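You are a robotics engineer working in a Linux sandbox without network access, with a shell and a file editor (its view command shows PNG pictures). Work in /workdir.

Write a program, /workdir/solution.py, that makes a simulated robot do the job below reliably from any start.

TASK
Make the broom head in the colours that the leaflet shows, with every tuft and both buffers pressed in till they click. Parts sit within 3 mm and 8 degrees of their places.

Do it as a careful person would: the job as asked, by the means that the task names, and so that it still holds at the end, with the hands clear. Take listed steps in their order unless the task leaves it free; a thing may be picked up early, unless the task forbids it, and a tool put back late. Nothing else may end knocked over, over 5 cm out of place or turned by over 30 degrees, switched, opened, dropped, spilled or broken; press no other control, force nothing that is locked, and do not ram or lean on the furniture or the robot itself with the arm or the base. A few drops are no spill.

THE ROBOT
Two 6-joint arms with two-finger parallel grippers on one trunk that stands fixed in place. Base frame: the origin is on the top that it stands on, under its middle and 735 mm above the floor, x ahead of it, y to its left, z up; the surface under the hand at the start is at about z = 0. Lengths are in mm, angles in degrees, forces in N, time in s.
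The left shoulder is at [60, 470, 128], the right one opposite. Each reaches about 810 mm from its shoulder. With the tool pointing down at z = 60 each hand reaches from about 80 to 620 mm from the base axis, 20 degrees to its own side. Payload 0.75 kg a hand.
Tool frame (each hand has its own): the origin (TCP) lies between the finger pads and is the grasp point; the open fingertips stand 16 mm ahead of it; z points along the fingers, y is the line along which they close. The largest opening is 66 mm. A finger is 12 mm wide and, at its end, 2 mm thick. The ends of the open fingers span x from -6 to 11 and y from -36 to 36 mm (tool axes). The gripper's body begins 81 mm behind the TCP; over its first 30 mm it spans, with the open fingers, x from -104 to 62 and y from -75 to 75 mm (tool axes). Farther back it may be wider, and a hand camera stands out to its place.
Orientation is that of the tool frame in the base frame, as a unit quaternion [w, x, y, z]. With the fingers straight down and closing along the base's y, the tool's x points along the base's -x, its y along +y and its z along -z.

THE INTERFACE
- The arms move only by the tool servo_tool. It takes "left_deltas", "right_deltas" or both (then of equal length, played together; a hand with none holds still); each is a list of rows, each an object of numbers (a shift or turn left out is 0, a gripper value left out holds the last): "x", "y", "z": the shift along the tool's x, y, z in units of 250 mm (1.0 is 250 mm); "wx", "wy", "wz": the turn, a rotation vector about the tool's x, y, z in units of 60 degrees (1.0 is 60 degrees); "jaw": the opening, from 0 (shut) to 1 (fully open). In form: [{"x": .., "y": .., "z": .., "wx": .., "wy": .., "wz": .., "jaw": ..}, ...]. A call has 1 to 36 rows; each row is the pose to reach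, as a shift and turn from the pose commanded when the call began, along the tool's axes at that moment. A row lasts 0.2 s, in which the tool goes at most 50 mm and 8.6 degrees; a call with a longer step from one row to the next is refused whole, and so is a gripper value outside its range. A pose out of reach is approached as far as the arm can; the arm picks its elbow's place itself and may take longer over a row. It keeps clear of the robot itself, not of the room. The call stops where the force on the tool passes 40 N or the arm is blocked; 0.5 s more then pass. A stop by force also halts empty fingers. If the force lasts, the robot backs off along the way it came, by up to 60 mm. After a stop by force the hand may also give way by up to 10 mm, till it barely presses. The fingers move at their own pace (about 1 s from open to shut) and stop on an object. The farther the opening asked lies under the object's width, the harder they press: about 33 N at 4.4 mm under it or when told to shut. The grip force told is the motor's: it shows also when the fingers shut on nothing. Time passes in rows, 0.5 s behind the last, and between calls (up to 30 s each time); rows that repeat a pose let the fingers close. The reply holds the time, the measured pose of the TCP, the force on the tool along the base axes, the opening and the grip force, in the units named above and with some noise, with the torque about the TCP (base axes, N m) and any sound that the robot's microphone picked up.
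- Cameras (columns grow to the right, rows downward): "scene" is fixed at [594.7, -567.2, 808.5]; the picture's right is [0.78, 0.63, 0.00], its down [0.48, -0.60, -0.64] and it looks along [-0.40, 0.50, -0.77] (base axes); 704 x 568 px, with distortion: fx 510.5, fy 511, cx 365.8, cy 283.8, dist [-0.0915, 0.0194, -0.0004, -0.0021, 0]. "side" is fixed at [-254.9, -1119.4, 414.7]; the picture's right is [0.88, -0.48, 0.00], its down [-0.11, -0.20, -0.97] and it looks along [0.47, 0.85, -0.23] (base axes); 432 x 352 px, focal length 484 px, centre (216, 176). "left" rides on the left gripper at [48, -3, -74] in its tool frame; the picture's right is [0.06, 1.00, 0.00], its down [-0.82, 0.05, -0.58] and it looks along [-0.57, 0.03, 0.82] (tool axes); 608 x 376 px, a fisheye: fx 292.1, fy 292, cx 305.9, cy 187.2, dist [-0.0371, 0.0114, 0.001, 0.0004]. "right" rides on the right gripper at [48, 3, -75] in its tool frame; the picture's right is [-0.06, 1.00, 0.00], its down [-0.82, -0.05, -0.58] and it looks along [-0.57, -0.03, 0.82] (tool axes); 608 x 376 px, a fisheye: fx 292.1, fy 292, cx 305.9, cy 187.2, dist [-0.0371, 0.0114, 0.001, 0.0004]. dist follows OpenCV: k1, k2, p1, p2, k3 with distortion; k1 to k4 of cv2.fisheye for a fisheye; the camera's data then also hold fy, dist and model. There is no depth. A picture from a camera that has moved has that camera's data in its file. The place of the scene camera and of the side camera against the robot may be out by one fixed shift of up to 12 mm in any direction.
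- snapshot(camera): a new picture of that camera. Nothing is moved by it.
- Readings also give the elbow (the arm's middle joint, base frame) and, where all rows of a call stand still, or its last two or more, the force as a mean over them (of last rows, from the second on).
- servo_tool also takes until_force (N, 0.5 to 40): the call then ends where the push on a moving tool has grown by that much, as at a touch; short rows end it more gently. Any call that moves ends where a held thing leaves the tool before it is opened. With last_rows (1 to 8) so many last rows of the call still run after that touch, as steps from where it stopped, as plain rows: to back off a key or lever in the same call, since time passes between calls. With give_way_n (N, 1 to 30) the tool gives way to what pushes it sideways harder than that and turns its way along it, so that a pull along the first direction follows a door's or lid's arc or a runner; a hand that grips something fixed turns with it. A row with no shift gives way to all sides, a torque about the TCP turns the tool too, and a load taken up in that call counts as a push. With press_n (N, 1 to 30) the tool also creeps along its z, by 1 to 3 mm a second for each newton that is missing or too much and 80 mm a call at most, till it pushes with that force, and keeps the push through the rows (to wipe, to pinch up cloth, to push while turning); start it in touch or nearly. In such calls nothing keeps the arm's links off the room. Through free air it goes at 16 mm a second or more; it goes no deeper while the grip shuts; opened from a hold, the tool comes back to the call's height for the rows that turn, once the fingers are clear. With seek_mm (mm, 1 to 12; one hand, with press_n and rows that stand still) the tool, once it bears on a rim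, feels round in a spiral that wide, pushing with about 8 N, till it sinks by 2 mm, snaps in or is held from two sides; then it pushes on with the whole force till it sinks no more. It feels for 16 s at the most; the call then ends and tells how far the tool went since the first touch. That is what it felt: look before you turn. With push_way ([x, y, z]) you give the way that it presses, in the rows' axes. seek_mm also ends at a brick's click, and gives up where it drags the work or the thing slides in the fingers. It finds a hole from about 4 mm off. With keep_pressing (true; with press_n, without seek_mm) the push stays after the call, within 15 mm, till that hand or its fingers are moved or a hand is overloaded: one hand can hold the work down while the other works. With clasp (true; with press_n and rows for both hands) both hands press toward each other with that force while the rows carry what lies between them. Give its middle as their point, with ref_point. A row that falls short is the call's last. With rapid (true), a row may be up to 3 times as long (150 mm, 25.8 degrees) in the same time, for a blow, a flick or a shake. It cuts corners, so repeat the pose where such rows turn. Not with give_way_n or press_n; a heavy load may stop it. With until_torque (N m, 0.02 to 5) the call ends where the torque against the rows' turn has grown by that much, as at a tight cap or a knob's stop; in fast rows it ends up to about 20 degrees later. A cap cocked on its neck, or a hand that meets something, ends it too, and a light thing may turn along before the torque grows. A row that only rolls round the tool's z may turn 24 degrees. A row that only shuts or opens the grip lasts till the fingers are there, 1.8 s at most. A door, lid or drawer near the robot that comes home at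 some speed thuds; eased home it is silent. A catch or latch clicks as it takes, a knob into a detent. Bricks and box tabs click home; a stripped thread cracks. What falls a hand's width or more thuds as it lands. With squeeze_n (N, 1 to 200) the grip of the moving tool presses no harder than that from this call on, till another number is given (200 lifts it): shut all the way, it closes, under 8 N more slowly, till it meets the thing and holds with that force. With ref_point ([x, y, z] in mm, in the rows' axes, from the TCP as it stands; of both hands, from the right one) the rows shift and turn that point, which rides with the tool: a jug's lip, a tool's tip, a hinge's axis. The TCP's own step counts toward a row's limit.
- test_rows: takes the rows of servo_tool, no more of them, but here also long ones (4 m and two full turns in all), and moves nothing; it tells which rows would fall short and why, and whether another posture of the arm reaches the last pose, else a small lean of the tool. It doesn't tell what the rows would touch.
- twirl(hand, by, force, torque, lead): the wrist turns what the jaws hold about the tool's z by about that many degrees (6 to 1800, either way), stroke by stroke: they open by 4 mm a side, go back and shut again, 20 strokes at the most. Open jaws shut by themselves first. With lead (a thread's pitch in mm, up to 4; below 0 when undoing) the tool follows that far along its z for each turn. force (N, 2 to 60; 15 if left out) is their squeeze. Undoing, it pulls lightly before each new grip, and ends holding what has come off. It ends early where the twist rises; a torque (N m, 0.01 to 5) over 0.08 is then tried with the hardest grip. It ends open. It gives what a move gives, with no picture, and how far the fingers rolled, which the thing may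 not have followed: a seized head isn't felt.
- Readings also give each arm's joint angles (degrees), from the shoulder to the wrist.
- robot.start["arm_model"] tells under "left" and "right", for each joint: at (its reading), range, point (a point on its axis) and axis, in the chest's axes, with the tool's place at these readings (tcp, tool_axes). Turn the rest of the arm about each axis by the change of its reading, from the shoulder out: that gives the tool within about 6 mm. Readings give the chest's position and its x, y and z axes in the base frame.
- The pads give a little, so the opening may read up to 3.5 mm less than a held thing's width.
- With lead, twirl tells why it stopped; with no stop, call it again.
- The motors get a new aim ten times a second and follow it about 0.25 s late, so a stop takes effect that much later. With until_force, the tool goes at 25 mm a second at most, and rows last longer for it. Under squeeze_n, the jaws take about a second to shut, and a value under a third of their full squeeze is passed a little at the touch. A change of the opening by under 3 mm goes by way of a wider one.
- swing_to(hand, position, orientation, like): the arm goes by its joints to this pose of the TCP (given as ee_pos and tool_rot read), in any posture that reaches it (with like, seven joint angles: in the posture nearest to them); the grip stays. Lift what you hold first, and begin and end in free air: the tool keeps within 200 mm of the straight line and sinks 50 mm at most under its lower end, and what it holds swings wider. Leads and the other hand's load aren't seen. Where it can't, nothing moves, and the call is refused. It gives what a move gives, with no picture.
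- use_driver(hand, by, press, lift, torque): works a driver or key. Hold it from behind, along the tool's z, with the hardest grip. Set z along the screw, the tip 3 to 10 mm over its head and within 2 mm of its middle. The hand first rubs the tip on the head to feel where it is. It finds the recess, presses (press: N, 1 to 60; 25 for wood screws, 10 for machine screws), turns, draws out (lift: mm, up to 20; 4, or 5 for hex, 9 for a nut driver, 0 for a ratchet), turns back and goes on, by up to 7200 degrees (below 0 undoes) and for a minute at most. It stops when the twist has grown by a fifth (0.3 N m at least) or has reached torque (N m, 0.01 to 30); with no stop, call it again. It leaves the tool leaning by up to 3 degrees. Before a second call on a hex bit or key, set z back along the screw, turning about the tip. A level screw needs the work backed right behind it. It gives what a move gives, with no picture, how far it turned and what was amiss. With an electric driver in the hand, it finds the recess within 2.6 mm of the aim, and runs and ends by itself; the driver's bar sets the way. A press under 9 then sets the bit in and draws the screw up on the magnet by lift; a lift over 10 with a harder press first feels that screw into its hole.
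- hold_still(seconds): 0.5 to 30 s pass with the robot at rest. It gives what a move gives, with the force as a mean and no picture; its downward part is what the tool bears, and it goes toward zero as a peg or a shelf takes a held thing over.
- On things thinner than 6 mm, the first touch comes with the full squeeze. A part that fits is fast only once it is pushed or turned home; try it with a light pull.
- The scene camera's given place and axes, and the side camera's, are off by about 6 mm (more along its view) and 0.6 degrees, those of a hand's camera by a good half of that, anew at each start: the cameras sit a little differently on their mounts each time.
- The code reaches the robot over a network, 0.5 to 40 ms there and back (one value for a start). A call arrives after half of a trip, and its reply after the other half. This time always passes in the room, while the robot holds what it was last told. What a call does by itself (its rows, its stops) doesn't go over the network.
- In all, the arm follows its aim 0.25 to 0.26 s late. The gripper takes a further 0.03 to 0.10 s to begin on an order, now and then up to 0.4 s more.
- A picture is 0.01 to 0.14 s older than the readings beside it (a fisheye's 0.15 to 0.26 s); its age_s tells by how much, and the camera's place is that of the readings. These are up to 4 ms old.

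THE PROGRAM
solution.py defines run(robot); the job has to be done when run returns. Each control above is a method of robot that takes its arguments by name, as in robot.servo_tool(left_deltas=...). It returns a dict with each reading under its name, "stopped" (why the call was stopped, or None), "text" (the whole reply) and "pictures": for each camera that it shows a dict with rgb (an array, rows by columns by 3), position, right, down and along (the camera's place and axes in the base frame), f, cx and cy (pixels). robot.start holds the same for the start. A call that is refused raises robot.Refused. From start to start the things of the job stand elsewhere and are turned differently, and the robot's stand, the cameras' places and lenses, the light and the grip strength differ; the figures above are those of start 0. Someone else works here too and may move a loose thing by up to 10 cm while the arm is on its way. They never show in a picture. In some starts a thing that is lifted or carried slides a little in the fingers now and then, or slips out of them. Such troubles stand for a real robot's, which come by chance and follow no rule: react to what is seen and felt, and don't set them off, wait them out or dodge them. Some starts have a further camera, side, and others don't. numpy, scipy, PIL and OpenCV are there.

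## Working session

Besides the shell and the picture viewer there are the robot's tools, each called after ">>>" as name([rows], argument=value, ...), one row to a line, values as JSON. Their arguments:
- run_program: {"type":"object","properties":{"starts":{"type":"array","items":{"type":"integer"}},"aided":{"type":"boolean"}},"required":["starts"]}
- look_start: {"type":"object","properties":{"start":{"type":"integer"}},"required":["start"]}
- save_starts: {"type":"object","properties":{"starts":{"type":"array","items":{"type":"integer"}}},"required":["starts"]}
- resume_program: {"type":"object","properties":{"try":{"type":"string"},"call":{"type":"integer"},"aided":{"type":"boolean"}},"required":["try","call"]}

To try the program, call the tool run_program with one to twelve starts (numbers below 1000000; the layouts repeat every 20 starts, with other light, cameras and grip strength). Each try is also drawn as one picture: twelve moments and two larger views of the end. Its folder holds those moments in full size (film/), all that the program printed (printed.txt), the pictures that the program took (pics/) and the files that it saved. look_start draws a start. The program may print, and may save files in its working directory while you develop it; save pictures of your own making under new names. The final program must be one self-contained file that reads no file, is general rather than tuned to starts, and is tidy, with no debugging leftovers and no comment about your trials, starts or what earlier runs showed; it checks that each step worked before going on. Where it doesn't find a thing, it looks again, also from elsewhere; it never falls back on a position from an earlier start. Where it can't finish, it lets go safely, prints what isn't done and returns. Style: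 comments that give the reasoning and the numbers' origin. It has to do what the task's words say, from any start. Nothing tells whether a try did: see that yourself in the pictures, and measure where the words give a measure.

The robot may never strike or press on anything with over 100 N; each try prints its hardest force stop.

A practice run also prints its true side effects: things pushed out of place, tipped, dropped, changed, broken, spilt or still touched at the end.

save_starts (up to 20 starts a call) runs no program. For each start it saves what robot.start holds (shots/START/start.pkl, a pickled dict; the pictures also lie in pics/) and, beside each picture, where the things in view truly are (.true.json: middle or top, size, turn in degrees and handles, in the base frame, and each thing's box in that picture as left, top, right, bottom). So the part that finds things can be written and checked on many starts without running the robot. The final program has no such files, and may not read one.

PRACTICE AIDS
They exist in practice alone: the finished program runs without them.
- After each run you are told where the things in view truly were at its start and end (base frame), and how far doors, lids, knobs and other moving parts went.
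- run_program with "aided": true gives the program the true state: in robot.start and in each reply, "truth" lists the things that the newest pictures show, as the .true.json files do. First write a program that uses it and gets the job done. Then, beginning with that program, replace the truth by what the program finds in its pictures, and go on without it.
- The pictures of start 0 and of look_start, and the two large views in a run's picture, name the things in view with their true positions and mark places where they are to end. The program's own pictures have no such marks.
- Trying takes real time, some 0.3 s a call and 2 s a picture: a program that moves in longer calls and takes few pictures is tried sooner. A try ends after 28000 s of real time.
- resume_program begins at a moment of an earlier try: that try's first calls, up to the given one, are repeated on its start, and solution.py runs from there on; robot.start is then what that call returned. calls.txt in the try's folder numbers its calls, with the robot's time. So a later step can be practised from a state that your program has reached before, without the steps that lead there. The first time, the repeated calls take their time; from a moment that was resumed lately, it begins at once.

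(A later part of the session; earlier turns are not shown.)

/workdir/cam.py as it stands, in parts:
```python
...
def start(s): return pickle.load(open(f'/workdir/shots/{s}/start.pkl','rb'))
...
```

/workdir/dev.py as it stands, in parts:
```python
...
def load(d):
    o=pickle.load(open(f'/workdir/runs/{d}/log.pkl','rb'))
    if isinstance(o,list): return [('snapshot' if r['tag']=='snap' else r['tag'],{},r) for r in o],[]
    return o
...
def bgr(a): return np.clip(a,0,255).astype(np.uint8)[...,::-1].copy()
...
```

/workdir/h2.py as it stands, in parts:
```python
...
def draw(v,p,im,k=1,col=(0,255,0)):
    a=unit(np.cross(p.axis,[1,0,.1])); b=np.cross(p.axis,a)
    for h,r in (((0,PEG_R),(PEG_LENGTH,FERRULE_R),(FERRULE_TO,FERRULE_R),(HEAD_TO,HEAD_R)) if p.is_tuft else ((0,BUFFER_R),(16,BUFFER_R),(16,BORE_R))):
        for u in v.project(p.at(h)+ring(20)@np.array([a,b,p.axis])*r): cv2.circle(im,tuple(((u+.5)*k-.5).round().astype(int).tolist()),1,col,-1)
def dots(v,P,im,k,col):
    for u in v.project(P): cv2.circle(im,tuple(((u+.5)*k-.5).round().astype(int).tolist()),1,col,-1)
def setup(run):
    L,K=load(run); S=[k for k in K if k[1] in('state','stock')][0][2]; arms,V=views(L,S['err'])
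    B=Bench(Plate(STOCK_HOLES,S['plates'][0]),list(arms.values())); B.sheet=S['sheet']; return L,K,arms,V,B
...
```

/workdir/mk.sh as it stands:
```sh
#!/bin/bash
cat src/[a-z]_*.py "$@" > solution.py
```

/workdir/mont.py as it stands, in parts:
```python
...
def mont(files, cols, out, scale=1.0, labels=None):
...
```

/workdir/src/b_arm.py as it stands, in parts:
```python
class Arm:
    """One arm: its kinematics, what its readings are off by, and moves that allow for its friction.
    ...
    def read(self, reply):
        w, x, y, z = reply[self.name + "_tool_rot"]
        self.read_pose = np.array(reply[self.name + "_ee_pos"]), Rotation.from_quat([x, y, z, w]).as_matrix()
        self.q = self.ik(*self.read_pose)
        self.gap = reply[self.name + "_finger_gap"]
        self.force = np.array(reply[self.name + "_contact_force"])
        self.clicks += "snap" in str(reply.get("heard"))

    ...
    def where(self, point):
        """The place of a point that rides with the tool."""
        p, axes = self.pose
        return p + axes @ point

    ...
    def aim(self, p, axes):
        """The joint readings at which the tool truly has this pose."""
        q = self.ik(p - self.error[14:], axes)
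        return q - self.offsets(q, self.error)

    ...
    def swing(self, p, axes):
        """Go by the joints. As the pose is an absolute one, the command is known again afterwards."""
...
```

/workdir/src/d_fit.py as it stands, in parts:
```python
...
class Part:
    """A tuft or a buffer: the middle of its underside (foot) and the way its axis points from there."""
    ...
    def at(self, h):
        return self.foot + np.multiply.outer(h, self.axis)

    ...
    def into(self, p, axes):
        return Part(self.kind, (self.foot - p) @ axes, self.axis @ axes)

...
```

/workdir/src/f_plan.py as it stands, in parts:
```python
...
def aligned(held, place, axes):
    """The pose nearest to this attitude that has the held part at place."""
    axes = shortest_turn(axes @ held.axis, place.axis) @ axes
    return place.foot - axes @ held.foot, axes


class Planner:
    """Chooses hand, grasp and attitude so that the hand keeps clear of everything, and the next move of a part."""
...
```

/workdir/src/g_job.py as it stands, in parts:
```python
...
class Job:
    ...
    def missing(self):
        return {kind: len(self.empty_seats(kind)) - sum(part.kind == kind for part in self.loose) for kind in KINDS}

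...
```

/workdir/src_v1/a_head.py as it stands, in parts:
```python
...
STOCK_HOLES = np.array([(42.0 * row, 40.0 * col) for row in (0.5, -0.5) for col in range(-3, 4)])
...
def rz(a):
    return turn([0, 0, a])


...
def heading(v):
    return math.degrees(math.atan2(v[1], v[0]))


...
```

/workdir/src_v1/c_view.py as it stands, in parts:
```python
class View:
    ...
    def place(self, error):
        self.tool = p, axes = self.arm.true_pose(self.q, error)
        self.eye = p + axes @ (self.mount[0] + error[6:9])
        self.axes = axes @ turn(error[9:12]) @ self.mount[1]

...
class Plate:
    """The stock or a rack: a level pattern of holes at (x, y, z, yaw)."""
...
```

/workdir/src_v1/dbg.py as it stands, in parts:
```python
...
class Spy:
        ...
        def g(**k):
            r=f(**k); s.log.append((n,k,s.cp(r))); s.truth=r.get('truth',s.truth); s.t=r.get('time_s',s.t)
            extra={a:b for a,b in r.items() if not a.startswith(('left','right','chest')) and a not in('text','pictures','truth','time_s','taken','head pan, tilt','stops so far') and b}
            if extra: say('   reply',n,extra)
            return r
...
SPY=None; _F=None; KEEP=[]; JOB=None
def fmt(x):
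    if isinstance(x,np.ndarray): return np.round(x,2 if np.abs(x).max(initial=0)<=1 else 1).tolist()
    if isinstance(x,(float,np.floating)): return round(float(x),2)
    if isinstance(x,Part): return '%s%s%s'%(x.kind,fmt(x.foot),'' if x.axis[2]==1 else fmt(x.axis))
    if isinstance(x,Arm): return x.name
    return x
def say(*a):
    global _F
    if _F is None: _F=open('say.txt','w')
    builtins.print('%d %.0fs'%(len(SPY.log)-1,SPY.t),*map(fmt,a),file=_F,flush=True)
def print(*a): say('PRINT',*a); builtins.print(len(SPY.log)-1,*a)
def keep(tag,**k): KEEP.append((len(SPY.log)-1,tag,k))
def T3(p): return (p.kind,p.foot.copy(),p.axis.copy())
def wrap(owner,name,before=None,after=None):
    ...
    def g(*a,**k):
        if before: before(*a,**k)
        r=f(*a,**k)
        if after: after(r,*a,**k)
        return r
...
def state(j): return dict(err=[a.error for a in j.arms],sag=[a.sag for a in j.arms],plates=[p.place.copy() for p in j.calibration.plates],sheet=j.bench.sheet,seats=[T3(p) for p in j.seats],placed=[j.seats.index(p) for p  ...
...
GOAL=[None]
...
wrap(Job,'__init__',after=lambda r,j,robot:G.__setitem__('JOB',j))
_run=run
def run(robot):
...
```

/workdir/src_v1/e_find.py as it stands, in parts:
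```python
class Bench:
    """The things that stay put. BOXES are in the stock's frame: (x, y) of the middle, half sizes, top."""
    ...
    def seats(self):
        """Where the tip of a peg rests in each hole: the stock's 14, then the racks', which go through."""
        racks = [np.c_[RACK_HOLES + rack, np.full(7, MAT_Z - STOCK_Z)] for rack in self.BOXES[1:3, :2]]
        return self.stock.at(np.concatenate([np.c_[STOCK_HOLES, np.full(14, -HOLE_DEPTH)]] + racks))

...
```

```bash
cd /workdir && python3 - <<'EOF'
s=open('src/spy.py').read()
base=s[:s.index('_run=run')]
dbg=base+'''def state(j): return dict(err=[a.error for a in j.arms],plates=[p.place.copy() for p in j.calibration.plates],sheet=j.bench.sheet,seats=[T3(p) for p in j.seats],placed=[j.seats.index(p) for p in j.placed],loose=[T3(p) for p in j.loose],busy=j.busy and j.busy.name,held=j.held and T3(j.held),board=[a.board_colour for a in j.arms])
def restore(j,S):
    for a,e,b in zip(j.arms,S['err'],S['board']): a.error=e; a.board_colour=b
    j.calibration.stock=Plate(STOCK_HOLES,S['plates'][0]); j.bench=Bench(j.calibration.stock,j.arms); j.bench.sheet=S['sheet']; j.planner=Planner(j.bench,j.arms)
    j.seats=[Part(*p) for p in S['seats']]; j.placed=[j.seats[i] for i in S['placed']]; j.loose=[Part(*p) for p in S['loose']]
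    j.busy={a.name:a for a in j.arms}.get(S['busy']); j.held=S['held'] and Part(*S['held'])
    for a in j.arms: a.swing(*a.pose)
def near_truth(p):
    c=p.at(p.length/2); T=[t for t in SPY.truth or [] if p.kind in t['name']]
    if not T: return ''
    t=min(T,key=lambda t:math.dist(c,t['centre'])); return 'truth-%s tilt %s'%(fmt(np.array(t['centre'])-c),t['tilt'])
G=globals(); PICK=[0]; PRE=[None]; TRY=[0]; GOAL=[None]; CFG=dict(inject=None,resume=None); RNG=np.random.default_rng(1)
wrap(Job,'take_stock',after=lambda r,j:(say('STOCK',j.missing(),*[p for p in j.loose if not p.upright]),keep('stock',**state(j))))
wrap(Job,'next_move',before=lambda j,k:keep('state',**state(j)))
wrap(Job,'pick',before=lambda j,a,p,g,ax:(say('PICK',a,p,'L',g.lean,'q',a.aim(*aligned(g.held,p,ax)).round()),PICK.__setitem__(0,1)),after=lambda r,j,a,*x:say('  gap',a.gap,j.held))
wrap(Job,'put',before=lambda j,a,p:(say(' PUT',p,'seat' if p in j.seats else 'stand'),TRY.__setitem__(0,0)))
wrap(Job,'poke',before=lambda j,a,p,s,ax:say('POKE',a,s))
wrap(Job,'recover',before=lambda j:PICK.__setitem__(0,0))
def _fit(r,v,p,*a):
    if PICK[0]: PICK[0]=0; say('  look',r,p,near_truth(p)); keep('look',part=T3(p),q=r)
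wrap(G,'fit_upright',after=_fit); wrap(G,'fit_free',after=_fit)
wrap(G,'fit_held',before=lambda v,p,s:PRE.__setitem__(0,T3(p)),after=lambda r,v,p,s:(say('  held',r,p.into(*v.tool),'gap',v.gap,'q',v.q.round(),near_truth(p)),keep('held',part=T3(p),prior=PRE[0],q=r)))
wrap(Job,'drift',after=lambda r,*a:say('  drift',r))
_over=Job.bring_over
def _bring(j,a,place):
    ax,goal=_over(j,a,place); TRY[0]+=1
    if CFG['inject'] and TRY[0]==1 and place in j.seats:
        d=rz(RNG.uniform(0,360))[:,0]*RNG.choice(CFG['inject'][not place.is_tuft]); say('  inject',np.linalg.norm(d),d); goal=goal+d
    return ax,goal
Job.bring_over=_bring
_lower=Arm.lower
def _low(a,pt,goal,free=0.0):
    n=len(SPY.log); GOAL[0]=goal; T=[a.where(pt)-goal]; sv=a.servo
    def servo(*x): sv(*x); T.append(a.where(pt)-goal)
    a.servo=servo
    try: r=_lower(a,pt,goal,free)
    finally: del a.servo
    T=np.array(T); cross=T[np.abs(T[:,2]-free).argmin()]
    say('  lower',r,'n',len(T)-1,'start',T[0],'cross',cross,'end',T[-1],'F',a.force); keep('lower',T=T,free=free,arm=a.name,n0=n-1); return r
Arm.lower=_low
wrap(Arm,'push',after=lambda r,a,pt,f:say('    push',float(f),'at',a.where(pt)-GOAL[0],'F',a.force))
wrap(Job,'__init__',after=lambda r,j,robot:G.__setitem__('JOB',j))
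_know=Job.get_to_know_the_bench
def _get(j):
    global RNG
    RNG=np.random.default_rng(int(abs(sum(SPY.start['left_ee_pos']))*10))
    if not SPY.start['time_s']: return _know(j)
    name,call=CFG['resume']; K=pickle.load(open(f'/workdir/runs/{name}/log.pkl','rb'))[1]
    restore(j,[k for i,t,k in K if t=='state' and i<=call][-1])
Job.get_to_know_the_bench=_get
'''+s[s.index('_run=run'):]
open('src/dbg.py','w').write(dbg)
EOF
cat > cfg.py <<'EOF'
CFG['inject']=([0,0,1.5,2.5,4],[1.5,2.5,4])
EOF
cat > s1.py <<'EOF'
import sys,re
for d in sys.argv[1:]:
    print('==',d); line=''
    for l in open(f'runs/{d}/say.txt'):
        w=l.split()
        if len(w)<3 or not w[0].isdigit(): line+='\n'+l.rstrip(); continue
        if w[2]=='PICK': print(line); line=f"{w[0]} {w[3][0]} {w[4].split('[')[0][:4]} L{l.split(' L ')[1].split()[0]}"
        elif w[2]=='POKE': print(line); line=f"{w[0]} POKE"
        elif w[2]=='look': line+=f' look{w[3]}'
        elif w[2]=='PUT': line+=' >'+w[-1]
        elif w[2]=='held': tilt='/'+l.split('tilt')[-1].strip() if 'tilt' in l else ''; line+=f' h{w[3]}{tilt}'
        elif w[2]=='inject': line+=f' I{w[3]}' if float(w[3]) else ''
        elif w[2]=='lower':
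            c=eval(l.split('cross ')[1].split(' end')[0]); line+=f' |{float(w[3]):.0f}(n{w[5]},x{(c[0]**2+c[1]**2)**.5:.1f})'
        elif w[2]=='push' and float(w[3])>2: line+=f' p{float(w[3]):.0f}'
        elif 'snap' in l: line+=' CLICK'
        elif w[2]=='reply': line+=' {'+l.split('{')[1].strip()[:50]
        elif w[2]=='PRINT': line+=' !'+l.split('PRINT')[1].strip().replace('Trying again: ','')[:70]
        elif w[2]=='STOCK': line+=' S'+''.join(re.findall(r": (-?\d+)",l))
    print(line,w[1])
EOF
./mk.sh src/dbg.py cfg.py && python3 -c "import solution"
```

```text
(no output)
```

>>> run_program(starts=[2,3,8,16], aided=true)

```text
start 2: the simulator could not run this start; take another

start 3: the program ran to its end; ended at 1300 s after 785 calls; force stops 0; side effects: none; picture: runs/016_start3/film.png
truly, at the start (base frame, mm): cream tuft middle [487.0, 211.0, 52.0], turned -67.0 degrees; cream tuft middle [484.0, 343.0, 52.0], turned -44.0 degrees; cream tuft middle [327.0, -199.0, 52.0], turned 157.0 degrees; cream tuft middle [471.0, 126.0, 52.0], turned -55.0 degrees; cream tuft middle [448.0, 414.0, 52.0], turned 27.0 degrees; cream tuft middle [309.0, 393.0, 52.0], turned -132.0 degrees; golden tuft middle [302.0, -382.0, 10.0], turned -2.0 degrees; golden tuft middle [416.0, -11.0, 52.0], turned 68.0 degrees; golden tuft middle [354.0, 34.0, 52.0], turned 53.0 degrees; golden tuft middle [475.0, -173.0, 52.0], turned 92.0 degrees; dark brown tuft middle [272.0, 268.0, 52.0], turned -97.0 degrees; dark brown tuft middle [415.0, 80.0, 52.0], turned -34.0 degrees; dark brown tuft middle [489.0, -104.0, 52.0], turned -31.0 degrees; dark brown tuft middle [259.0, 400.0, 52.0], turned -53.0 degrees; rubber buffer middle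 [414.0, 154.0, 20.0], turned -115.0 degrees; rubber buffer middle [273.0, -189.0, 20.0], turned -20.0 degrees
truly, at the end (base frame, mm): cream tuft middle [280.0, 65.0, 62.0], turned -159.0 degrees; cream tuft middle [280.0, 25.0, 62.0], turned -105.0 degrees; cream tuft middle [238.0, 25.0, 62.0], turned 170.0 degrees; cream tuft middle [238.0, 65.0, 62.0], turned -105.0 degrees; cream tuft middle [280.0, 105.0, 62.0], turned -95.0 degrees; cream tuft middle [238.0, 105.0, 62.0], turned -119.0 degrees; golden tuft middle [238.0, -15.0, 62.0], turned 88.0 degrees; golden tuft middle [280.0, 145.0, 62.0], turned 39.0 degrees; golden tuft middle [238.0, 145.0, 62.0], turned 37.0 degrees; golden tuft middle [280.0, -15.0, 62.0], turned 153.0 degrees; dark brown tuft middle [239.0, -55.0, 62.0], turned -76.0 degrees; dark brown tuft middle [238.0, 185.0, 62.0], turned -81.0 degrees; dark brown tuft middle [281.0, -55.0, 62.0], turned 45.0 degrees; dark brown tuft middle [280.0, 185.0, 62.0], turned 162.0 degrees; rubber buffer middle [259.0, 228.0, 30.0], turned -128.0 degrees; rubber buffer middle [260.0, -98.0, 30.0], turned -52.0 degrees
518 Trying again: the left arm was stopped: stopped in row 10 (left hand): the held thing left the tool; the commanded pose is now the measured one.
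785 16 placed 0 silent

start 8: the simulator could not run this start; take another

start 16: the program ran to its end; ended at 2327 s after 1458 calls; force stops 0; side effects: none; picture: runs/016_start16/film.png
truly, at the start (base frame, mm): cream tuft middle [404.0, 281.0, 52.0], turned 103.0 degrees; cream tuft middle [387.0, 78.0, 52.0], turned 121.0 degrees; cream tuft middle [373.0, -376.0, 52.0], turned -75.0 degrees; cream tuft middle [369.0, 10.0, 52.0], turned -127.0 degrees; cream tuft middle [249.0, 398.0, 52.0], turned -146.0 degrees; cream tuft middle [352.0, 371.0, 52.0], turned 86.0 degrees; golden tuft middle [422.0, -312.0, 52.0], turned -2.0 degrees; golden tuft middle [417.0, -245.0, 52.0], turned -41.0 degrees; golden tuft middle [418.0, -137.0, 52.0], turned -73.0 degrees; golden tuft middle [335.0, -87.0, 52.0], turned 90.0 degrees; dark brown tuft middle [415.0, 328.0, 52.0], turned -148.0 degrees; dark brown tuft middle [320.0, -431.0, 10.0], turned 168.0 degrees; dark brown tuft middle [248.0, -204.0, 52.0], turned 23.0 degrees; dark brown tuft middle [437.0, 128.0, 52.0], turned 24.0 degrees; rubber buffer middle [252.0, 327.0, 20.0], turned 53.0 degrees; rubber buffer middle [243.0, 250.0, 20.0], turned 129.0 degrees
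truly, at the end (base frame, mm): cream tuft middle [188.0, -25.0, 62.0], turned -166.0 degrees; cream tuft middle [230.0, 15.0, 62.0], turned 76.0 degrees; cream tuft middle [230.0, -25.0, 62.0], turned 75.0 degrees; cream tuft middle [188.0, 15.0, 62.0], turned -159.0 degrees; cream tuft middle [230.0, 55.0, 62.0], turned 34.0 degrees; cream tuft middle [188.0, 55.0, 62.0], turned 56.0 degrees; golden tuft middle [231.0, -65.0, 62.0], turned 12.0 degrees; golden tuft middle [188.0, 95.0, 62.0], turned -27.0 degrees; golden tuft middle [189.0, -65.0, 62.0], turned -60.0 degrees; golden tuft middle [230.0, 95.0, 62.0], turned 91.0 degrees; dark brown tuft middle [230.0, 135.0, 62.0], turned 90.0 degrees; dark brown tuft middle [189.0, -105.0, 62.0], turned 176.0 degrees; dark brown tuft middle [231.0, -105.0, 62.0], turned 20.0 degrees; dark brown tuft middle [188.0, 135.0, 62.0], turned 55.0 degrees; rubber buffer middle [209.0, 178.0, 30.0], turned -90.0 degrees; rubber buffer middle [210.0, -148.0, 30.0], turned -165.0 degrees
693 Trying again: the dark part is no longer where it was.
745 Trying again: the dark part is no longer where it was.
797 Trying again: the dark part is no longer where it was.
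849 Trying again: the dark part is no longer where it was.
1088 Trying again: the dark part would not go in.
1220 Trying again: no room for the hand with the dark part.
1458 16 placed 0 silent
```

```bash
cd /workdir; ls runs | grep 016; python3 s1.py 016_start3 016_start16 | cut -c1-420; ls runs/016_start2 runs/016_start8; tail -5 runs/016_start2/say.txt runs/016_start8/say.txt
```

```text
016_start16
016_start2
016_start3
016_start8
== 016_start3
 S0000
123 l crea L14 look0.71 |-0(n3,x0.1) >seat h0.91/1 h0.95/1 CLICK |-0(n13,x0.9)
156 l crea L14 look0.82 |-0(n4,x0.9) >seat h0.92/1 h1.0/1 I1.5 CLICK |0(n10,x1.4)
186 l crea L14 look0.8 |1(n3,x1.3) >seat h0.89/1 h0.89/0 I4.0 CLICK |2(n15,x1.4)
220 r crea L14 look0.79 |-0(n4,x0.7) >seat h0.93/2 h1.03/0 CLICK |1(n10,x0.8)
251 l crea L14 look0.7 |0(n4,x0.8) >seat h0.85/1 h0.98/2 I1.5 CLICK |1(n12,x0.7)
284 l crea L14 look0.73 |-1(n3,x0.8) >seat h0.84/1 h0.79/1 I1.5 CLICK |0(n10,x0.8)
313 r gold L14 look0.91 |-0(n3,x0.5) >seat h0.89/1 h0.95/3 |1(n11,x0.9) p6 CLICK p10
346 l gold L22 look1.01 |-3(n4,x0.6) >seat h0.96/1 h0.9/2 I2.5 CLICK |-0(n12,x0.7)
379 l gold L14 look0.97 |0(n3,x0.7) >seat h0.91/1 h0.9/4 CLICK |2(n10,x0.8)
408 r gold L58 look1.18 |-0(n4,x0.0) >stand h1.01/6 h0.97/1 |-0(n8,x2.2)
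442 r gold L14 look0.87 |0(n4,x0.9) >seat h0.98/1 h0.95/1 I1.5 CLICK |-1(n14,x0.8)
476 l dark L14 look0.89 |0(n3,x0.5) >seat h0.85/1 h0.86/3 CLICK |1(n11,x1.4)
507 l dark L14 look0.85 |-1(n4,x0.6) >seat {'stopped': 'stopped in row 10 (left hand): the hel !the left arm was stopped: stopped in row 10 (left hand): the held thin S0000
562 r dark L14 look0.88 |0(n6,x1.1) >seat h0.87/2 h0.89/1 |1(n12,x0.4) p6 CLICK p10
599 l dark L14 look0.87 |0(n4,x0.8) >seat h0.92/1 h0.92/2 CLICK |0(n10,x1.0)
630 l dark L48 look1.08 |0(n3,x0.6) >stand h0.93/1 h0.93/5 |-0(n9,x1.3)
662 l dark L14 look0.75 |0(n3,x0.8) >seat h1.0/1 h0.93/2 I4.0 |14(n6,x1.9) h0.99/5 h0.95/3 CLICK |-0(n10,x1.2)
706 r buff L8 look1.08 |-1(n6,x1.4) >seat h0.93/0 I4.0 |12(n11,x1.2) h0.97/1 CLICK |0(n12,x0.0)
755 l buff L8 look0.91 |-2(n4,x1.0) >seat h0.95/2 I1.5 CLICK |3(n11,x0.5) !16 placed 0 silent 1300s
== 016_start16
 S0000
123 r crea L14 look0.71 |0(n3,x0.9) >seat h1.11/1 h1.12/1 I1.5 |10(n10,x1.9) h1.1/1 h1.07/2 |-0(n12,x1.2) p6 p10 CLICK p15
176 l crea L14 look0.91 |-0(n4,x0.1) >seat h0.72/2 h0.78/1 I2.5 |-0(n12,x0.2) p6 p10 p15 p20 p26
215 POKE |1(n8,x0.7) CLICK p6
228 l crea L14 look0.84 |-0(n4,x0.9) >seat h1.0/2 h1.11/1 I4.0 |11(n9,x0.4) h0.94/2 h1.06/2 |0(n10,x0.2) p6 CLICK p10
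278 l crea L14 look0.82 |-0(n3,x0.3) >seat h0.93/0 h1.11/1 |-0(n12,x0.4) p6 CLICK p10
311 l crea L14 look1.02 |-1(n2,x0.8) >seat h0.83/0 h0.89/1 I4.0 |12(n8,x0.9) h0.84/0 h0.9/2 |-0(n10,x0.1) CLICK p6
357 l crea L14 look0.9 |-0(n3,x1.3) >seat h0.95/1 h0.91/2 I1.5 CLICK |1(n8,x1.7)
384 r gold L14 look0.92 |0(n4,x1.1) >seat h0.97/1 h0.97/1 |0(n11,x1.5) p6 CLICK p10
418 r gold L14 look1.05 |0(n3,x0.1) >seat h1.06/0 h1.05/2 |0(n8,x1.0) CLICK p6
446 r gold L14 look1.07 |-1(n3,x0.9) >seat h1.09/1 h1.09/0 I2.5 CLICK |-0(n11,x0.4)
476 r gold L14 look0.96 |0(n2,x0.5) >seat h1.01/1 h1.03/1 |-0(n10,x1.5) CLICK p6
505 l dark L14 look1.06 |0(n3,x0.7) >seat h0.94/2 h0.98/3 I4.0 CLICK |1(n13,x1.0)
538 r dark L14 look0.93 |-0(n3,x1.0) >seat h0.97/1 h0.96/1 I2.5 |0(n12,x1.3) p6 CLICK p10
572 l dark L14 look0.88 |-1(n3,x1.3) >seat h0.99/0 h0.94/1 CLICK |-0(n11,x0.4)
603 r dark L68 look1.16 |-0(n4,x0.5) >stand h0.97/3 h0.89/10 |11(n7,x0.4) h0.89/16 h0.86/17 |9(n7,x0.9) h0.78/23 h0.83/19 |9(n8,x0.8) h0.71/21 h0.75/18 |6(n12,x0.7)
689 r dark L14 look0.29 !the dark part is no longer where it was. S0000
738 l dark L35 look0.24 !the dark part is no longer where it was. S0000
790 r dark L90 look0.2 !the dark part is no longer where it was. S0000
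842 l dark L35 look0.21 !the dark part is no longer where it was. S0010 S0000
937 r dark L68 look0.62 |2(n6,x0.6) >stand h0.88/5 h0.96/10 |11(n7,x1.2) h0.93/13 h0.9/14 |10(n9,x0.9) h0.87/18 h0.87/15 |11(n7,x0.5) h0.84/17 h0.83/16 |11(n8,x0.2) h0.81/15 h0.8/14 |10(n8,x0.5) h0.79/16 h0.81/14 |11(n9,x0.9) h0.81/14 h0.79/15 |11(n7,x0.8) h0.8/14 h0.78/14 |10(n9,x0.6) !the dark part would not go in. >stand h0.78/18 h0.73/15 |10(n8,x0.6) h0.76/17 h0.79/14 |11(n7,x1.2) |1(n33,x0.8) S0000
1203 r dark L-90 look1.0 |-1(n4,x0.4) >stand h0.97/85 !no room for the hand with the dark part. >stand |2(n30,x0.4) S0000
1298 r dark L48 look1.19 |1(n3,x0.9) >stand h1.01/5 h1.01/4 |0(n9,x1.1)
1329 r dark L14 look0.91 |-0(n4,x0.9) >seat h1.05/2 h1.04/2 CLICK |0(n10,x0.6)
1359 l buff L8 look1.05 |0(n4,x1.0) >seat h1.02/0 I1.5 CLICK |2(n11,x0.3)
1388 l buff L8 look1.05 |1(n4,x0.7) >stand h1.04/0 |1(n8,x0.4)
1413 r buff L8 look1.16 |-1(n3,x0.4) >seat h1.05/1 I2.5 |1(n23,x0.6) p6 p10 p15 CLICK p20 !16 placed 0 silent 2327s
runs/016_start2:
pics
printed.txt
say.txt
solution.py

runs/016_start8:
pics
printed.txt
solution.pytail: option used in invalid context -- 5
```

View /workdir/runs/016_start16/film.png

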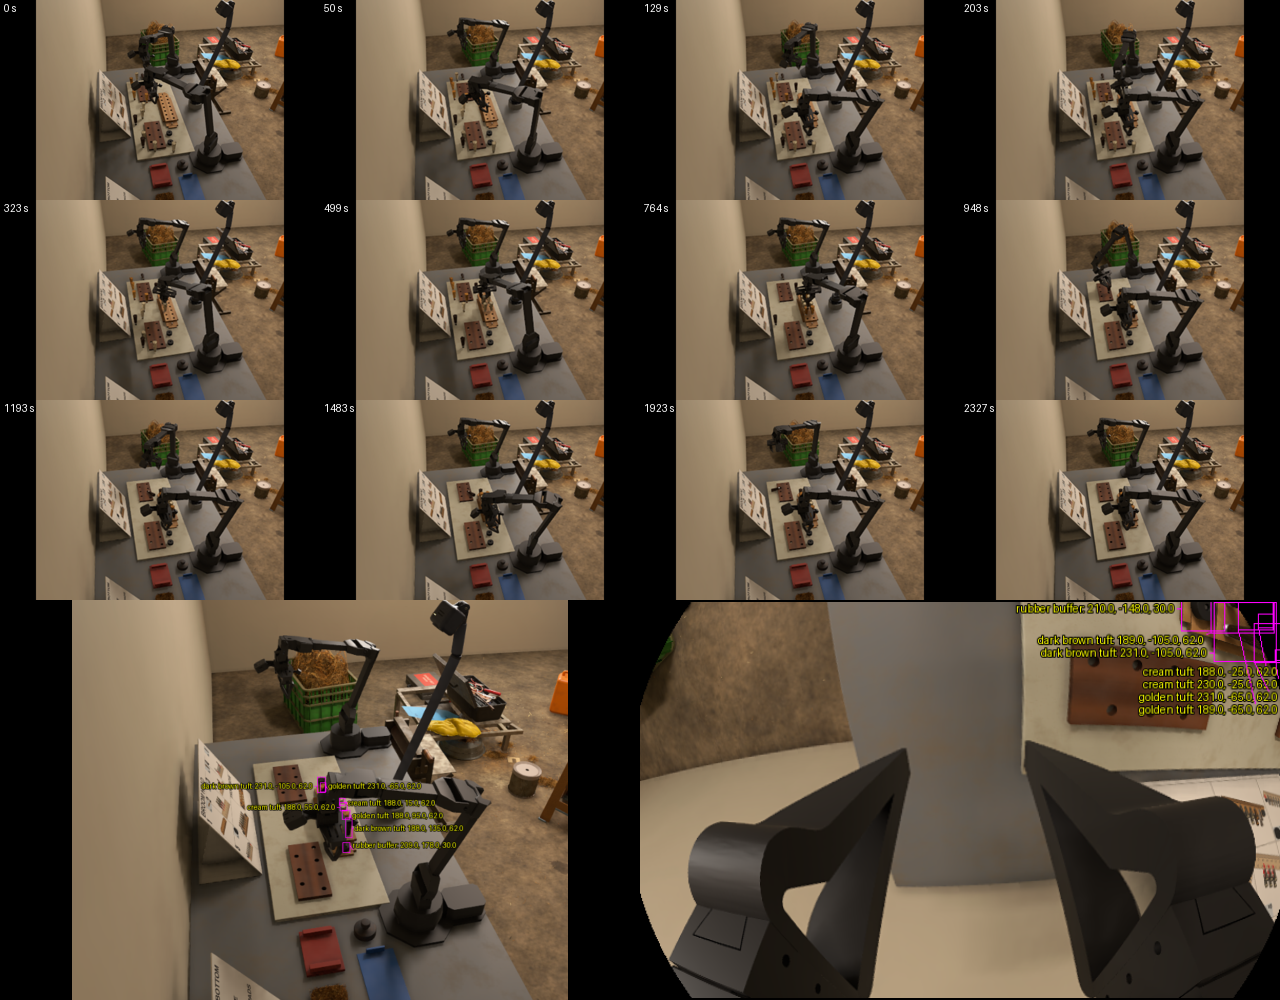

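```bash
cd /workdir && for d in 016_start2 016_start8; do echo == $d; ls -la runs/$d; ls runs/$d/pics | wc -l; cat runs/$d/printed.txt | tail -n 5; tail -n 5 runs/$d/say.txt; done; ls -la --time-style=full-iso runs/016_start3 runs/016_start16 | head -30; free -m; nproc; df -h . | tail -n 1; ps aux --sort=-%mem | head -8 | cut -c1-200
```

```text
== 016_start2
total 156
drwxr-xr-x  4 agent agent  4096 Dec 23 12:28 .
drwxr-xr-x 36 agent agent  4096 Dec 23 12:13 ..
drwxr-xr-x  2 agent agent 36864 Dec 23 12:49 .link
drwxr-xr-x  2 agent agent 12288 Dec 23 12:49 pics
-rw-r--r--  1 agent agent    61 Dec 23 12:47 printed.txt
-rw-r--r--  1 agent agent 16221 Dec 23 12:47 say.txt
-rw-r--r--  1 agent agent 76195 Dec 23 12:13 solution.py
226
639 Trying again: the golden part is no longer where it was.
633 924s   lower 7.88 n 9 start [-5.1, 4.0, 23.3] cross [0.1, 0.7, 14.6] end [3.2, 1.0, 7.9] F [1.5, 0.7, 6.1]
634 925s     push 2.0 at [3.0, 1.1, 7.9] F [-0.2, -2.1, 4.3]
636 928s PICK right golden[367.5, -213.2, 12.0] L 14 q [45.0, -71.0, 99.0, -14.0, 53.0, 47.0]
639 936s   look 0.5 golden[370.7, -209.7, 12.0] truth-[19.3, -7.3, -20.0] tilt 102
639 936s PRINT Trying again: the golden part is no longer where it was.
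== 016_start8
total 100
drwxr-xr-x  4 agent agent  4096 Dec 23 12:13 .
drwxr-xr-x 36 agent agent  4096 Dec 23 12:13 ..
drwxr-xr-x  2 agent agent 12288 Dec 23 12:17 .link
drwxr-xr-x  2 agent agent  4096 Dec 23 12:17 pics
-rw-r--r--  1 agent agent     0 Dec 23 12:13 printed.txt
-rw-r--r--  1 agent agent 76195 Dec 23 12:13 solution.py
88
runs/016_start16:
total 169948
drwxr-xr-x  4 agent agent      4096 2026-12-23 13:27:16.838538966 +0000 .
drwxr-xr-x 36 agent agent      4096 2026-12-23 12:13:15.470738423 +0000 ..
-rw-r--r--  1 agent agent     34111 1970-01-01 00:00:00.000000000 +0000 calls.txt
drwxr-xr-x  2 agent agent      4096 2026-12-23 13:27:16.710538972 +0000 film
-rw-r--r--  1 agent agent   1178257 1970-01-01 00:00:00.000000000 +0000 film.png
-rw-r--r--  1 agent agent 172656658 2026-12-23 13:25:54.446542666 +0000 log.pkl
drwxr-xr-x  2 agent agent     20480 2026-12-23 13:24:35.490546212 +0000 pics
-rw-r--r--  1 agent agent       370 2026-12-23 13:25:54.242542676 +0000 printed.txt
-rw-r--r--  1 agent agent     31668 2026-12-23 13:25:54.242542676 +0000 say.txt
-rw-r--r--  1 agent agent     76195 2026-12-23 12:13:15.484279068 +0000 solution.py

runs/016_start3:
total 82776
drwxr-xr-x  4 agent agent     4096 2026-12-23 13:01:28.470608502 +0000 .
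drwxr-xr-x 36 agent agent     4096 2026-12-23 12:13:15.470738423 +0000 ..
-rw-r--r--  1 agent agent    17797 1970-01-01 00:00:00.000000000 +0000 calls.txt
drwxr-xr-x  2 agent agent     4096 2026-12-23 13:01:28.386608506 +0000 film
-rw-r--r--  1 agent agent  1249598 1970-01-01 00:00:00.000000000 +0000 film.png
-rw-r--r--  1 agent agent 83353681 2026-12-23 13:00:32.190611029 +0000 log.pkl
drwxr-xr-x  2 agent agent    12288 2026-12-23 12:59:47.454613038 +0000 pics
-rw-r--r--  1 agent agent      172 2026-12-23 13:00:32.062611035 +0000 printed.txt
-rw-r--r--  1 agent agent    19596 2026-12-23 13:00:32.062611035 +0000 say.txt
-rw-r--r--  1 agent agent    76195 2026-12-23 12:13:08.458355921 +0000 solution.py
               total        used        free      shared  buff/cache   available
Mem:            3984         337        3472          13         397        3646
Swap:              0           0           0
2
/dev/vda        252G  3.5G   78G   5% /
USER       PID %CPU %MEM    VSZ   RSS TTY      STAT START   TIME COMMAND
root         1  0.4  0.3  65728 13464 ?        S<Ll 07:23   1:45 /process_api --firecracker-init --addr 0.0.0.0:2024 --max-ws-buffer-size 32768 --block-local-connections --log-vsock-port 5002 --contro
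agent     9194  0.0  0.1   7112  4228 ?        R    13:28   0:00 ps aux --sort=-%mem
agent      446  0.0  0.0   5976  3444 ?        Ss   07:23   0:00 bash /dev/fd/3
agent     9196  0.0  0.0   7696  3416 ?        S    13:28   0:00 cut -c1-200
agent     9195  0.0  0.0   7696  3304 ?        S    13:28   0:00 head -8
agent     9173  0.0  0.0   5976  3216 ?        S    13:28   0:00 bash /dev/fd/3tail: cannot open 'runs/016_start8/say.txt' for reading: No such file or directory
```

```bash
cd /workdir && sed -n '/^176 /,/^228 /p' runs/016_start16/say.txt | cut -c1-200; sed -n '/^603 /,/^745 /p' runs/016_start16/say.txt | cut -c1-200; ls -la --time-style=full-iso runs/016_start16/pics | awk 'NR%40==4{print $7,$9}'
```

```text
176 246s PICK left cream[238.8, 399.4, 12.0] L 14 q [-37.0, -103.0, 133.0, 20.0, 60.0, -103.0]
180 258s   look 0.91 cream[238.4, 399.2, 12.0] truth-[10.7, -1.2, 0.0] tilt 0
186 267s   lower -0.13 n 4 start [0.7, -1.6, 8.8] cross [-0.14, -0.05, -0.13] end [-0.14, -0.05, -0.13] F [1.0, -0.2, 0.7]
187 268s   gap 21.3 cream[19.2, -0.0, 67.8][-0.24, 0.0, -0.97]
187 268s  PUT cream[223.0, 55.9, 22.0] seat
191 280s   held 0.72 cream[19.1, -2.3, 68.9][-0.25, 0.02, -0.97] gap 21.3 q [-65.0, -67.0, 71.0, -8.0, 75.0, 59.0] truth-[7.6, 0.6, 1.6] tilt 2
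194 283s   held 0.78 cream[17.3, -1.5, 69.5][-0.13, 0.01, -0.99] gap 21.3 q [-65.0, -66.0, 80.0, -8.0, 65.0, 61.0] truth-[5.9, -1.3, 2.2] tilt 1
194 283s   drift [0.26, -0.95, 0.0]
194 283s   inject 2.5 [-2.5, 0.2, 0.0]
207 301s   lower -0.18 n 12 start [-0.7, 1.0, 28.2] cross [0.1, -0.2, 15.4] end [1.2, -0.4, -0.2] F [3.1, -2.4, 0.6]
208 302s     push 6.0 at [1.7, -0.5, -0.4] F [0.7, -0.6, 1.2]
209 303s     push 10.0 at [1.6, -0.5, -1.6] F [0.2, -1.9, 3.2]
210 304s     push 15.0 at [1.5, -0.5, -2.0] F [0.3, 0.3, 10.1]
211 305s     push 20.0 at [1.4, -0.6, -2.1] F [0.6, 0.4, 17.4]
212 306s     push 26.0 at [1.2, -0.5, -2.1] F [-0.7, 1.3, 21.5]
213 308s     push 2.0 at [1.4, -0.4, -1.8] F [-0.2, -1.0, 3.3]
215 311s POKE left cream[223.0, 55.9, 22.0]
225 325s   lower 0.76 n 8 start [-0.5, 1.1, 23.7] cross [0.5, 0.5, 15.1] end [0.33, -0.57, 0.76] F [0.5, -1.5, 2.5]
226 326s    reply servo_tool {'heard': 'snap'}
226 326s     push 6.0 at [0.23, -0.76, 0.65] F [-0.3, 0.1, 5.4]
227 327s     push 0.0 at [0.22, -0.41, 0.85] F [0.8, -1.4, 1.2]
228 328s PICK left cream[342.7, 372.6, 12.0] L 14 q [-28.0, -87.0, 118.0, 19.0, 49.0, -65.0]
603 893s PICK right dark[314.9, -390.0, 6.9][0.02, -1.0, 0.08] L 68 q [-10.0, -79.0, 126.0, 21.0, 47.0, 63.0]
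610 911s   look 1.16 dark[314.6, -390.1, 5.8][0.02, -0.99, 0.11] truth-[4.6, -1.2, -0.1] tilt 86
616 921s   lower -0.44 n 4 start [0.2, -1.4, 9.9] cross [-0.28, 0.45, -0.44] end [-0.28, 0.45, -0.44] F [0.7, 0.0, 0.7]
617 922s   gap 21.6 dark[61.2, 0.0, 29.7][-0.93, -0.0, -0.37]
617 922s  PUT dark[298.7, -183.6, 12.0] stand
621 936s   held 0.97 dark[60.5, 0.4, 32.0][-0.87, -0.0, -0.49] gap 21.6 q [22.0, -64.0, 91.0, 58.0, 97.0, -124.0] truth-[4.2, -0.1, -0.6] tilt 3
624 941s   held 0.89 dark[59.6, 0.6, 34.7][-0.84, -0.01, -0.55] gap 21.6 q [23.0, -69.0, 105.0, 61.0, 77.0, -125.0] truth-[5.4, 0.2, -0.1] tilt 10
624 941s   drift [0.0, 0.0, 0.0]
632 952s   lower 10.53 n 7 start [1.7, -3.6, 26.3] cross [-0.2, 0.4, 12.0] end [-1.8, 2.8, 10.5] F [0.0, 0.3, 9.4]
633 954s     push 0.0 at [-1.9, 2.9, 10.6] F [-0.7, 0.2, 1.6]
637 959s   held 0.89 dark[54.4, -1.4, 35.6][-0.81, 0.03, -0.58] gap 20.9 q [25.0, -83.0, 109.0, 60.0, 67.0, -108.0] truth-[5.9, -1.9, 0.6] tilt 16
640 964s   held 0.86 dark[53.7, -4.2, 35.8][-0.8, 0.05, -0.6] gap 20.9 q [27.0, -84.0, 120.0, 69.0, 50.0, -110.0] truth-[4.6, -1.0, 0.6] tilt 17
640 964s   drift [0.0, 0.0, 0.0]
648 975s   lower 9.07 n 7 start [5.8, -19.5, 20.7] cross [0.5, -0.7, 14.9] end [0.7, 3.7, 9.1] F [-0.2, 1.2, 7.1]
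649 976s     push 0.0 at [0.7, 3.0, 9.3] F [0.0, 0.6, 0.3]
653 982s   held 0.78 dark[54.8, -4.7, 33.8][-0.85, 0.06, -0.53] gap 20.9 q [28.0, -89.0, 113.0, 59.0, 56.0, -94.0] truth-[4.1, -4.0, 1.2] tilt 23
656 986s   held 0.83 dark[56.3, 0.1, 32.4][-0.87, -0.0, -0.49] gap 20.9 q [24.0, -75.0, 112.0, 64.0, 67.0, -117.0] truth-[7.2, -3.7, 1.9] tilt 19
656 986s   drift [0.0, 0.0, 0.0]
665 998s   lower 8.9 n 8 start [0.8, -6.4, 24.9] cross [0.1, -0.8, 13.2] end [-0.3, 3.8, 8.9] F [0.5, 1.1, 8.7]
666 1000s     push 0.0 at [-0.2, 3.7, 9.0] F [0.1, 0.9, 1.0]
670 1006s   held 0.71 dark[56.7, -4.3, 30.2][-0.89, 0.06, -0.46] gap 20.9 q [23.0, -74.0, 100.0, 58.0, 82.0, -117.0] truth-[6.7, -5.6, 1.7] tilt 21
673 1009s   held 0.75 dark[57.0, -3.8, 28.0][-0.91, 0.05, -0.41] gap 20.9 q [23.0, -66.0, 102.0, 59.0, 81.0, -123.0] truth-[7.1, -4.9, 1.1] tilt 18
673 1009s   drift [0.0, 0.0, 0.0]
686 1158s   lower 6.43 n 12 start [2.0, -2.0, 26.5] cross [0.6, -0.3, 12.8] end [2.2, 3.1, 6.4] F [0.4, 2.0, 6.6]
687 1159s     push 2.0 at [2.3, 3.0, 6.3] F [-1.0, 0.5, 3.7]
689 1162s PICK right dark[298.7, -183.6, 12.0] L 14 q [56.0, -74.0, 103.0, -16.0, 53.0, 64.0]
693 1174s   look 0.29 dark[308.3, -189.9, 12.0] truth-[-13.3, 21.9, -19.0] tilt 86
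693 1174s PRINT Trying again: the dark part is no longer where it was.
738 1234s STOCK {'cream': 0, 'golden': 0, 'dark': 0, 'buffer': 0} dark[210.7, 190.5, 45.9][0.16, -0.73, 0.66]
738 1234s PICK left dark[210.7, 190.5, 45.9][0.16, -0.73, 0.66] L 35 q [-63.0, -61.0, 83.0, -0.0, 82.0, 29.0]
745 1256s   look 0.24 dark[212.9, 199.3, 41.0][0.16, -0.74, 0.65] truth-[10.6, -34.5, -4.9] tilt 0
00:00:00.000000000 000_left.json
00:00:00.000000000 063_left.json
00:00:00.000000000 1056_right.json
00:00:00.000000000 1230_right.json
00:00:00.000000000 1326_right.json
00:00:00.000000000 1401_right.json
00:00:00.000000000 276_left.json
00:00:00.000000000 479_right.json
00:00:00.000000000 691_right.json
00:00:00.000000000 796_right.json
00:00:00.000000000 866_right.json
00:00:00.000000000 931_left.json
00:00:00.000000000 993_right.json
```

```bash
cd /workdir && cat > h4.py <<'EOF'
from h2 import *
run=sys.argv[1]; L,K,arms,V,B=setup(run); ims=[]
for i,t,k in K:
    if t=='held' and i in map(int,sys.argv[2:]):
        v=V[i]; p=Part(*k['part']); c=p.at(40)
        tr=min([t for t in L[i][2]['truth'] if p.kind in t['name']],key=lambda t:math.dist(t['centre'],c))
        print(i,'est axis',p.axis,'tilt',round(math.degrees(math.acos(p.axis[2]))),'head',round(heading(p.axis)),'truth',tr['tilt'],tr['yaw'],tr['size'],'q',v.q.round(), 'toolz',v.tool[1][:,2],'tooly',v.tool[1][:,1])
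        im=cv2.resize(bgr(255*(v.rgb/220)**.55),None,fx=2,fy=2,interpolation=cv2.INTER_CUBIC); draw(v,p,im,2); dots(v,B.seats[14:]+[0,0,12],im,2,(0,0,255))
        ims.append(im[:640,320:920])
mont(ims,3,'v/a.png')
EOF
python3 h4.py 016_start16 621 624 637 640 653 673
```

```text
621 est axis [ 0.08 -0.08  0.99] tilt 6 head -47 truth 3 -28.0 [25.0, 25.0, 80.0] q [  22.  -64.   91.   58.   97. -124.] toolz [-0.65  0.65 -0.39] tooly [-0.71 -0.71 -0.01]
624 est axis [ 0.03 -0.06  1.  ] tilt 4 head -58 truth 10 -44.0 [25.0, 25.0, 80.0] q [  23.  -69.  105.   61.   77. -125.] toolz [-0.43  0.76 -0.49] tooly [-0.87 -0.5  -0.01]
637 est axis [-0.02 -0.04  1.  ] tilt 3 head -124 truth 16 -60.0 [25.0, 25.0, 80.0] q [  25.  -83.  109.   60.   67. -108.] toolz [-0.21  0.81 -0.56] tooly [-0.97 -0.25 -0.01]
640 est axis [-0.03 -0.02  1.  ] tilt 2 head -148 truth 17 -74.0 [25.0, 25.0, 80.0] q [  27.  -84.  120.   69.   50. -110.] toolz [-0.02  0.81 -0.58] tooly [-1.   -0.01  0.02]
653 est axis [-0.    0.08  1.  ] tilt 5 head 90 truth 23 -71.0 [25.0, 25.0, 80.0] q [ 28. -89. 113.  59.  56. -94.] toolz [-0.06  0.8  -0.6 ] tooly [-1.   -0.03  0.06]
673 est axis [-0.02  0.06  1.  ] tilt 4 head 111 truth 18 -41.0 [25.0, 25.0, 80.0] q [  23.  -66.  102.   59.   81. -123.] toolz [-0.5   0.73 -0.46] tooly [-0.84 -0.53  0.06]
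```

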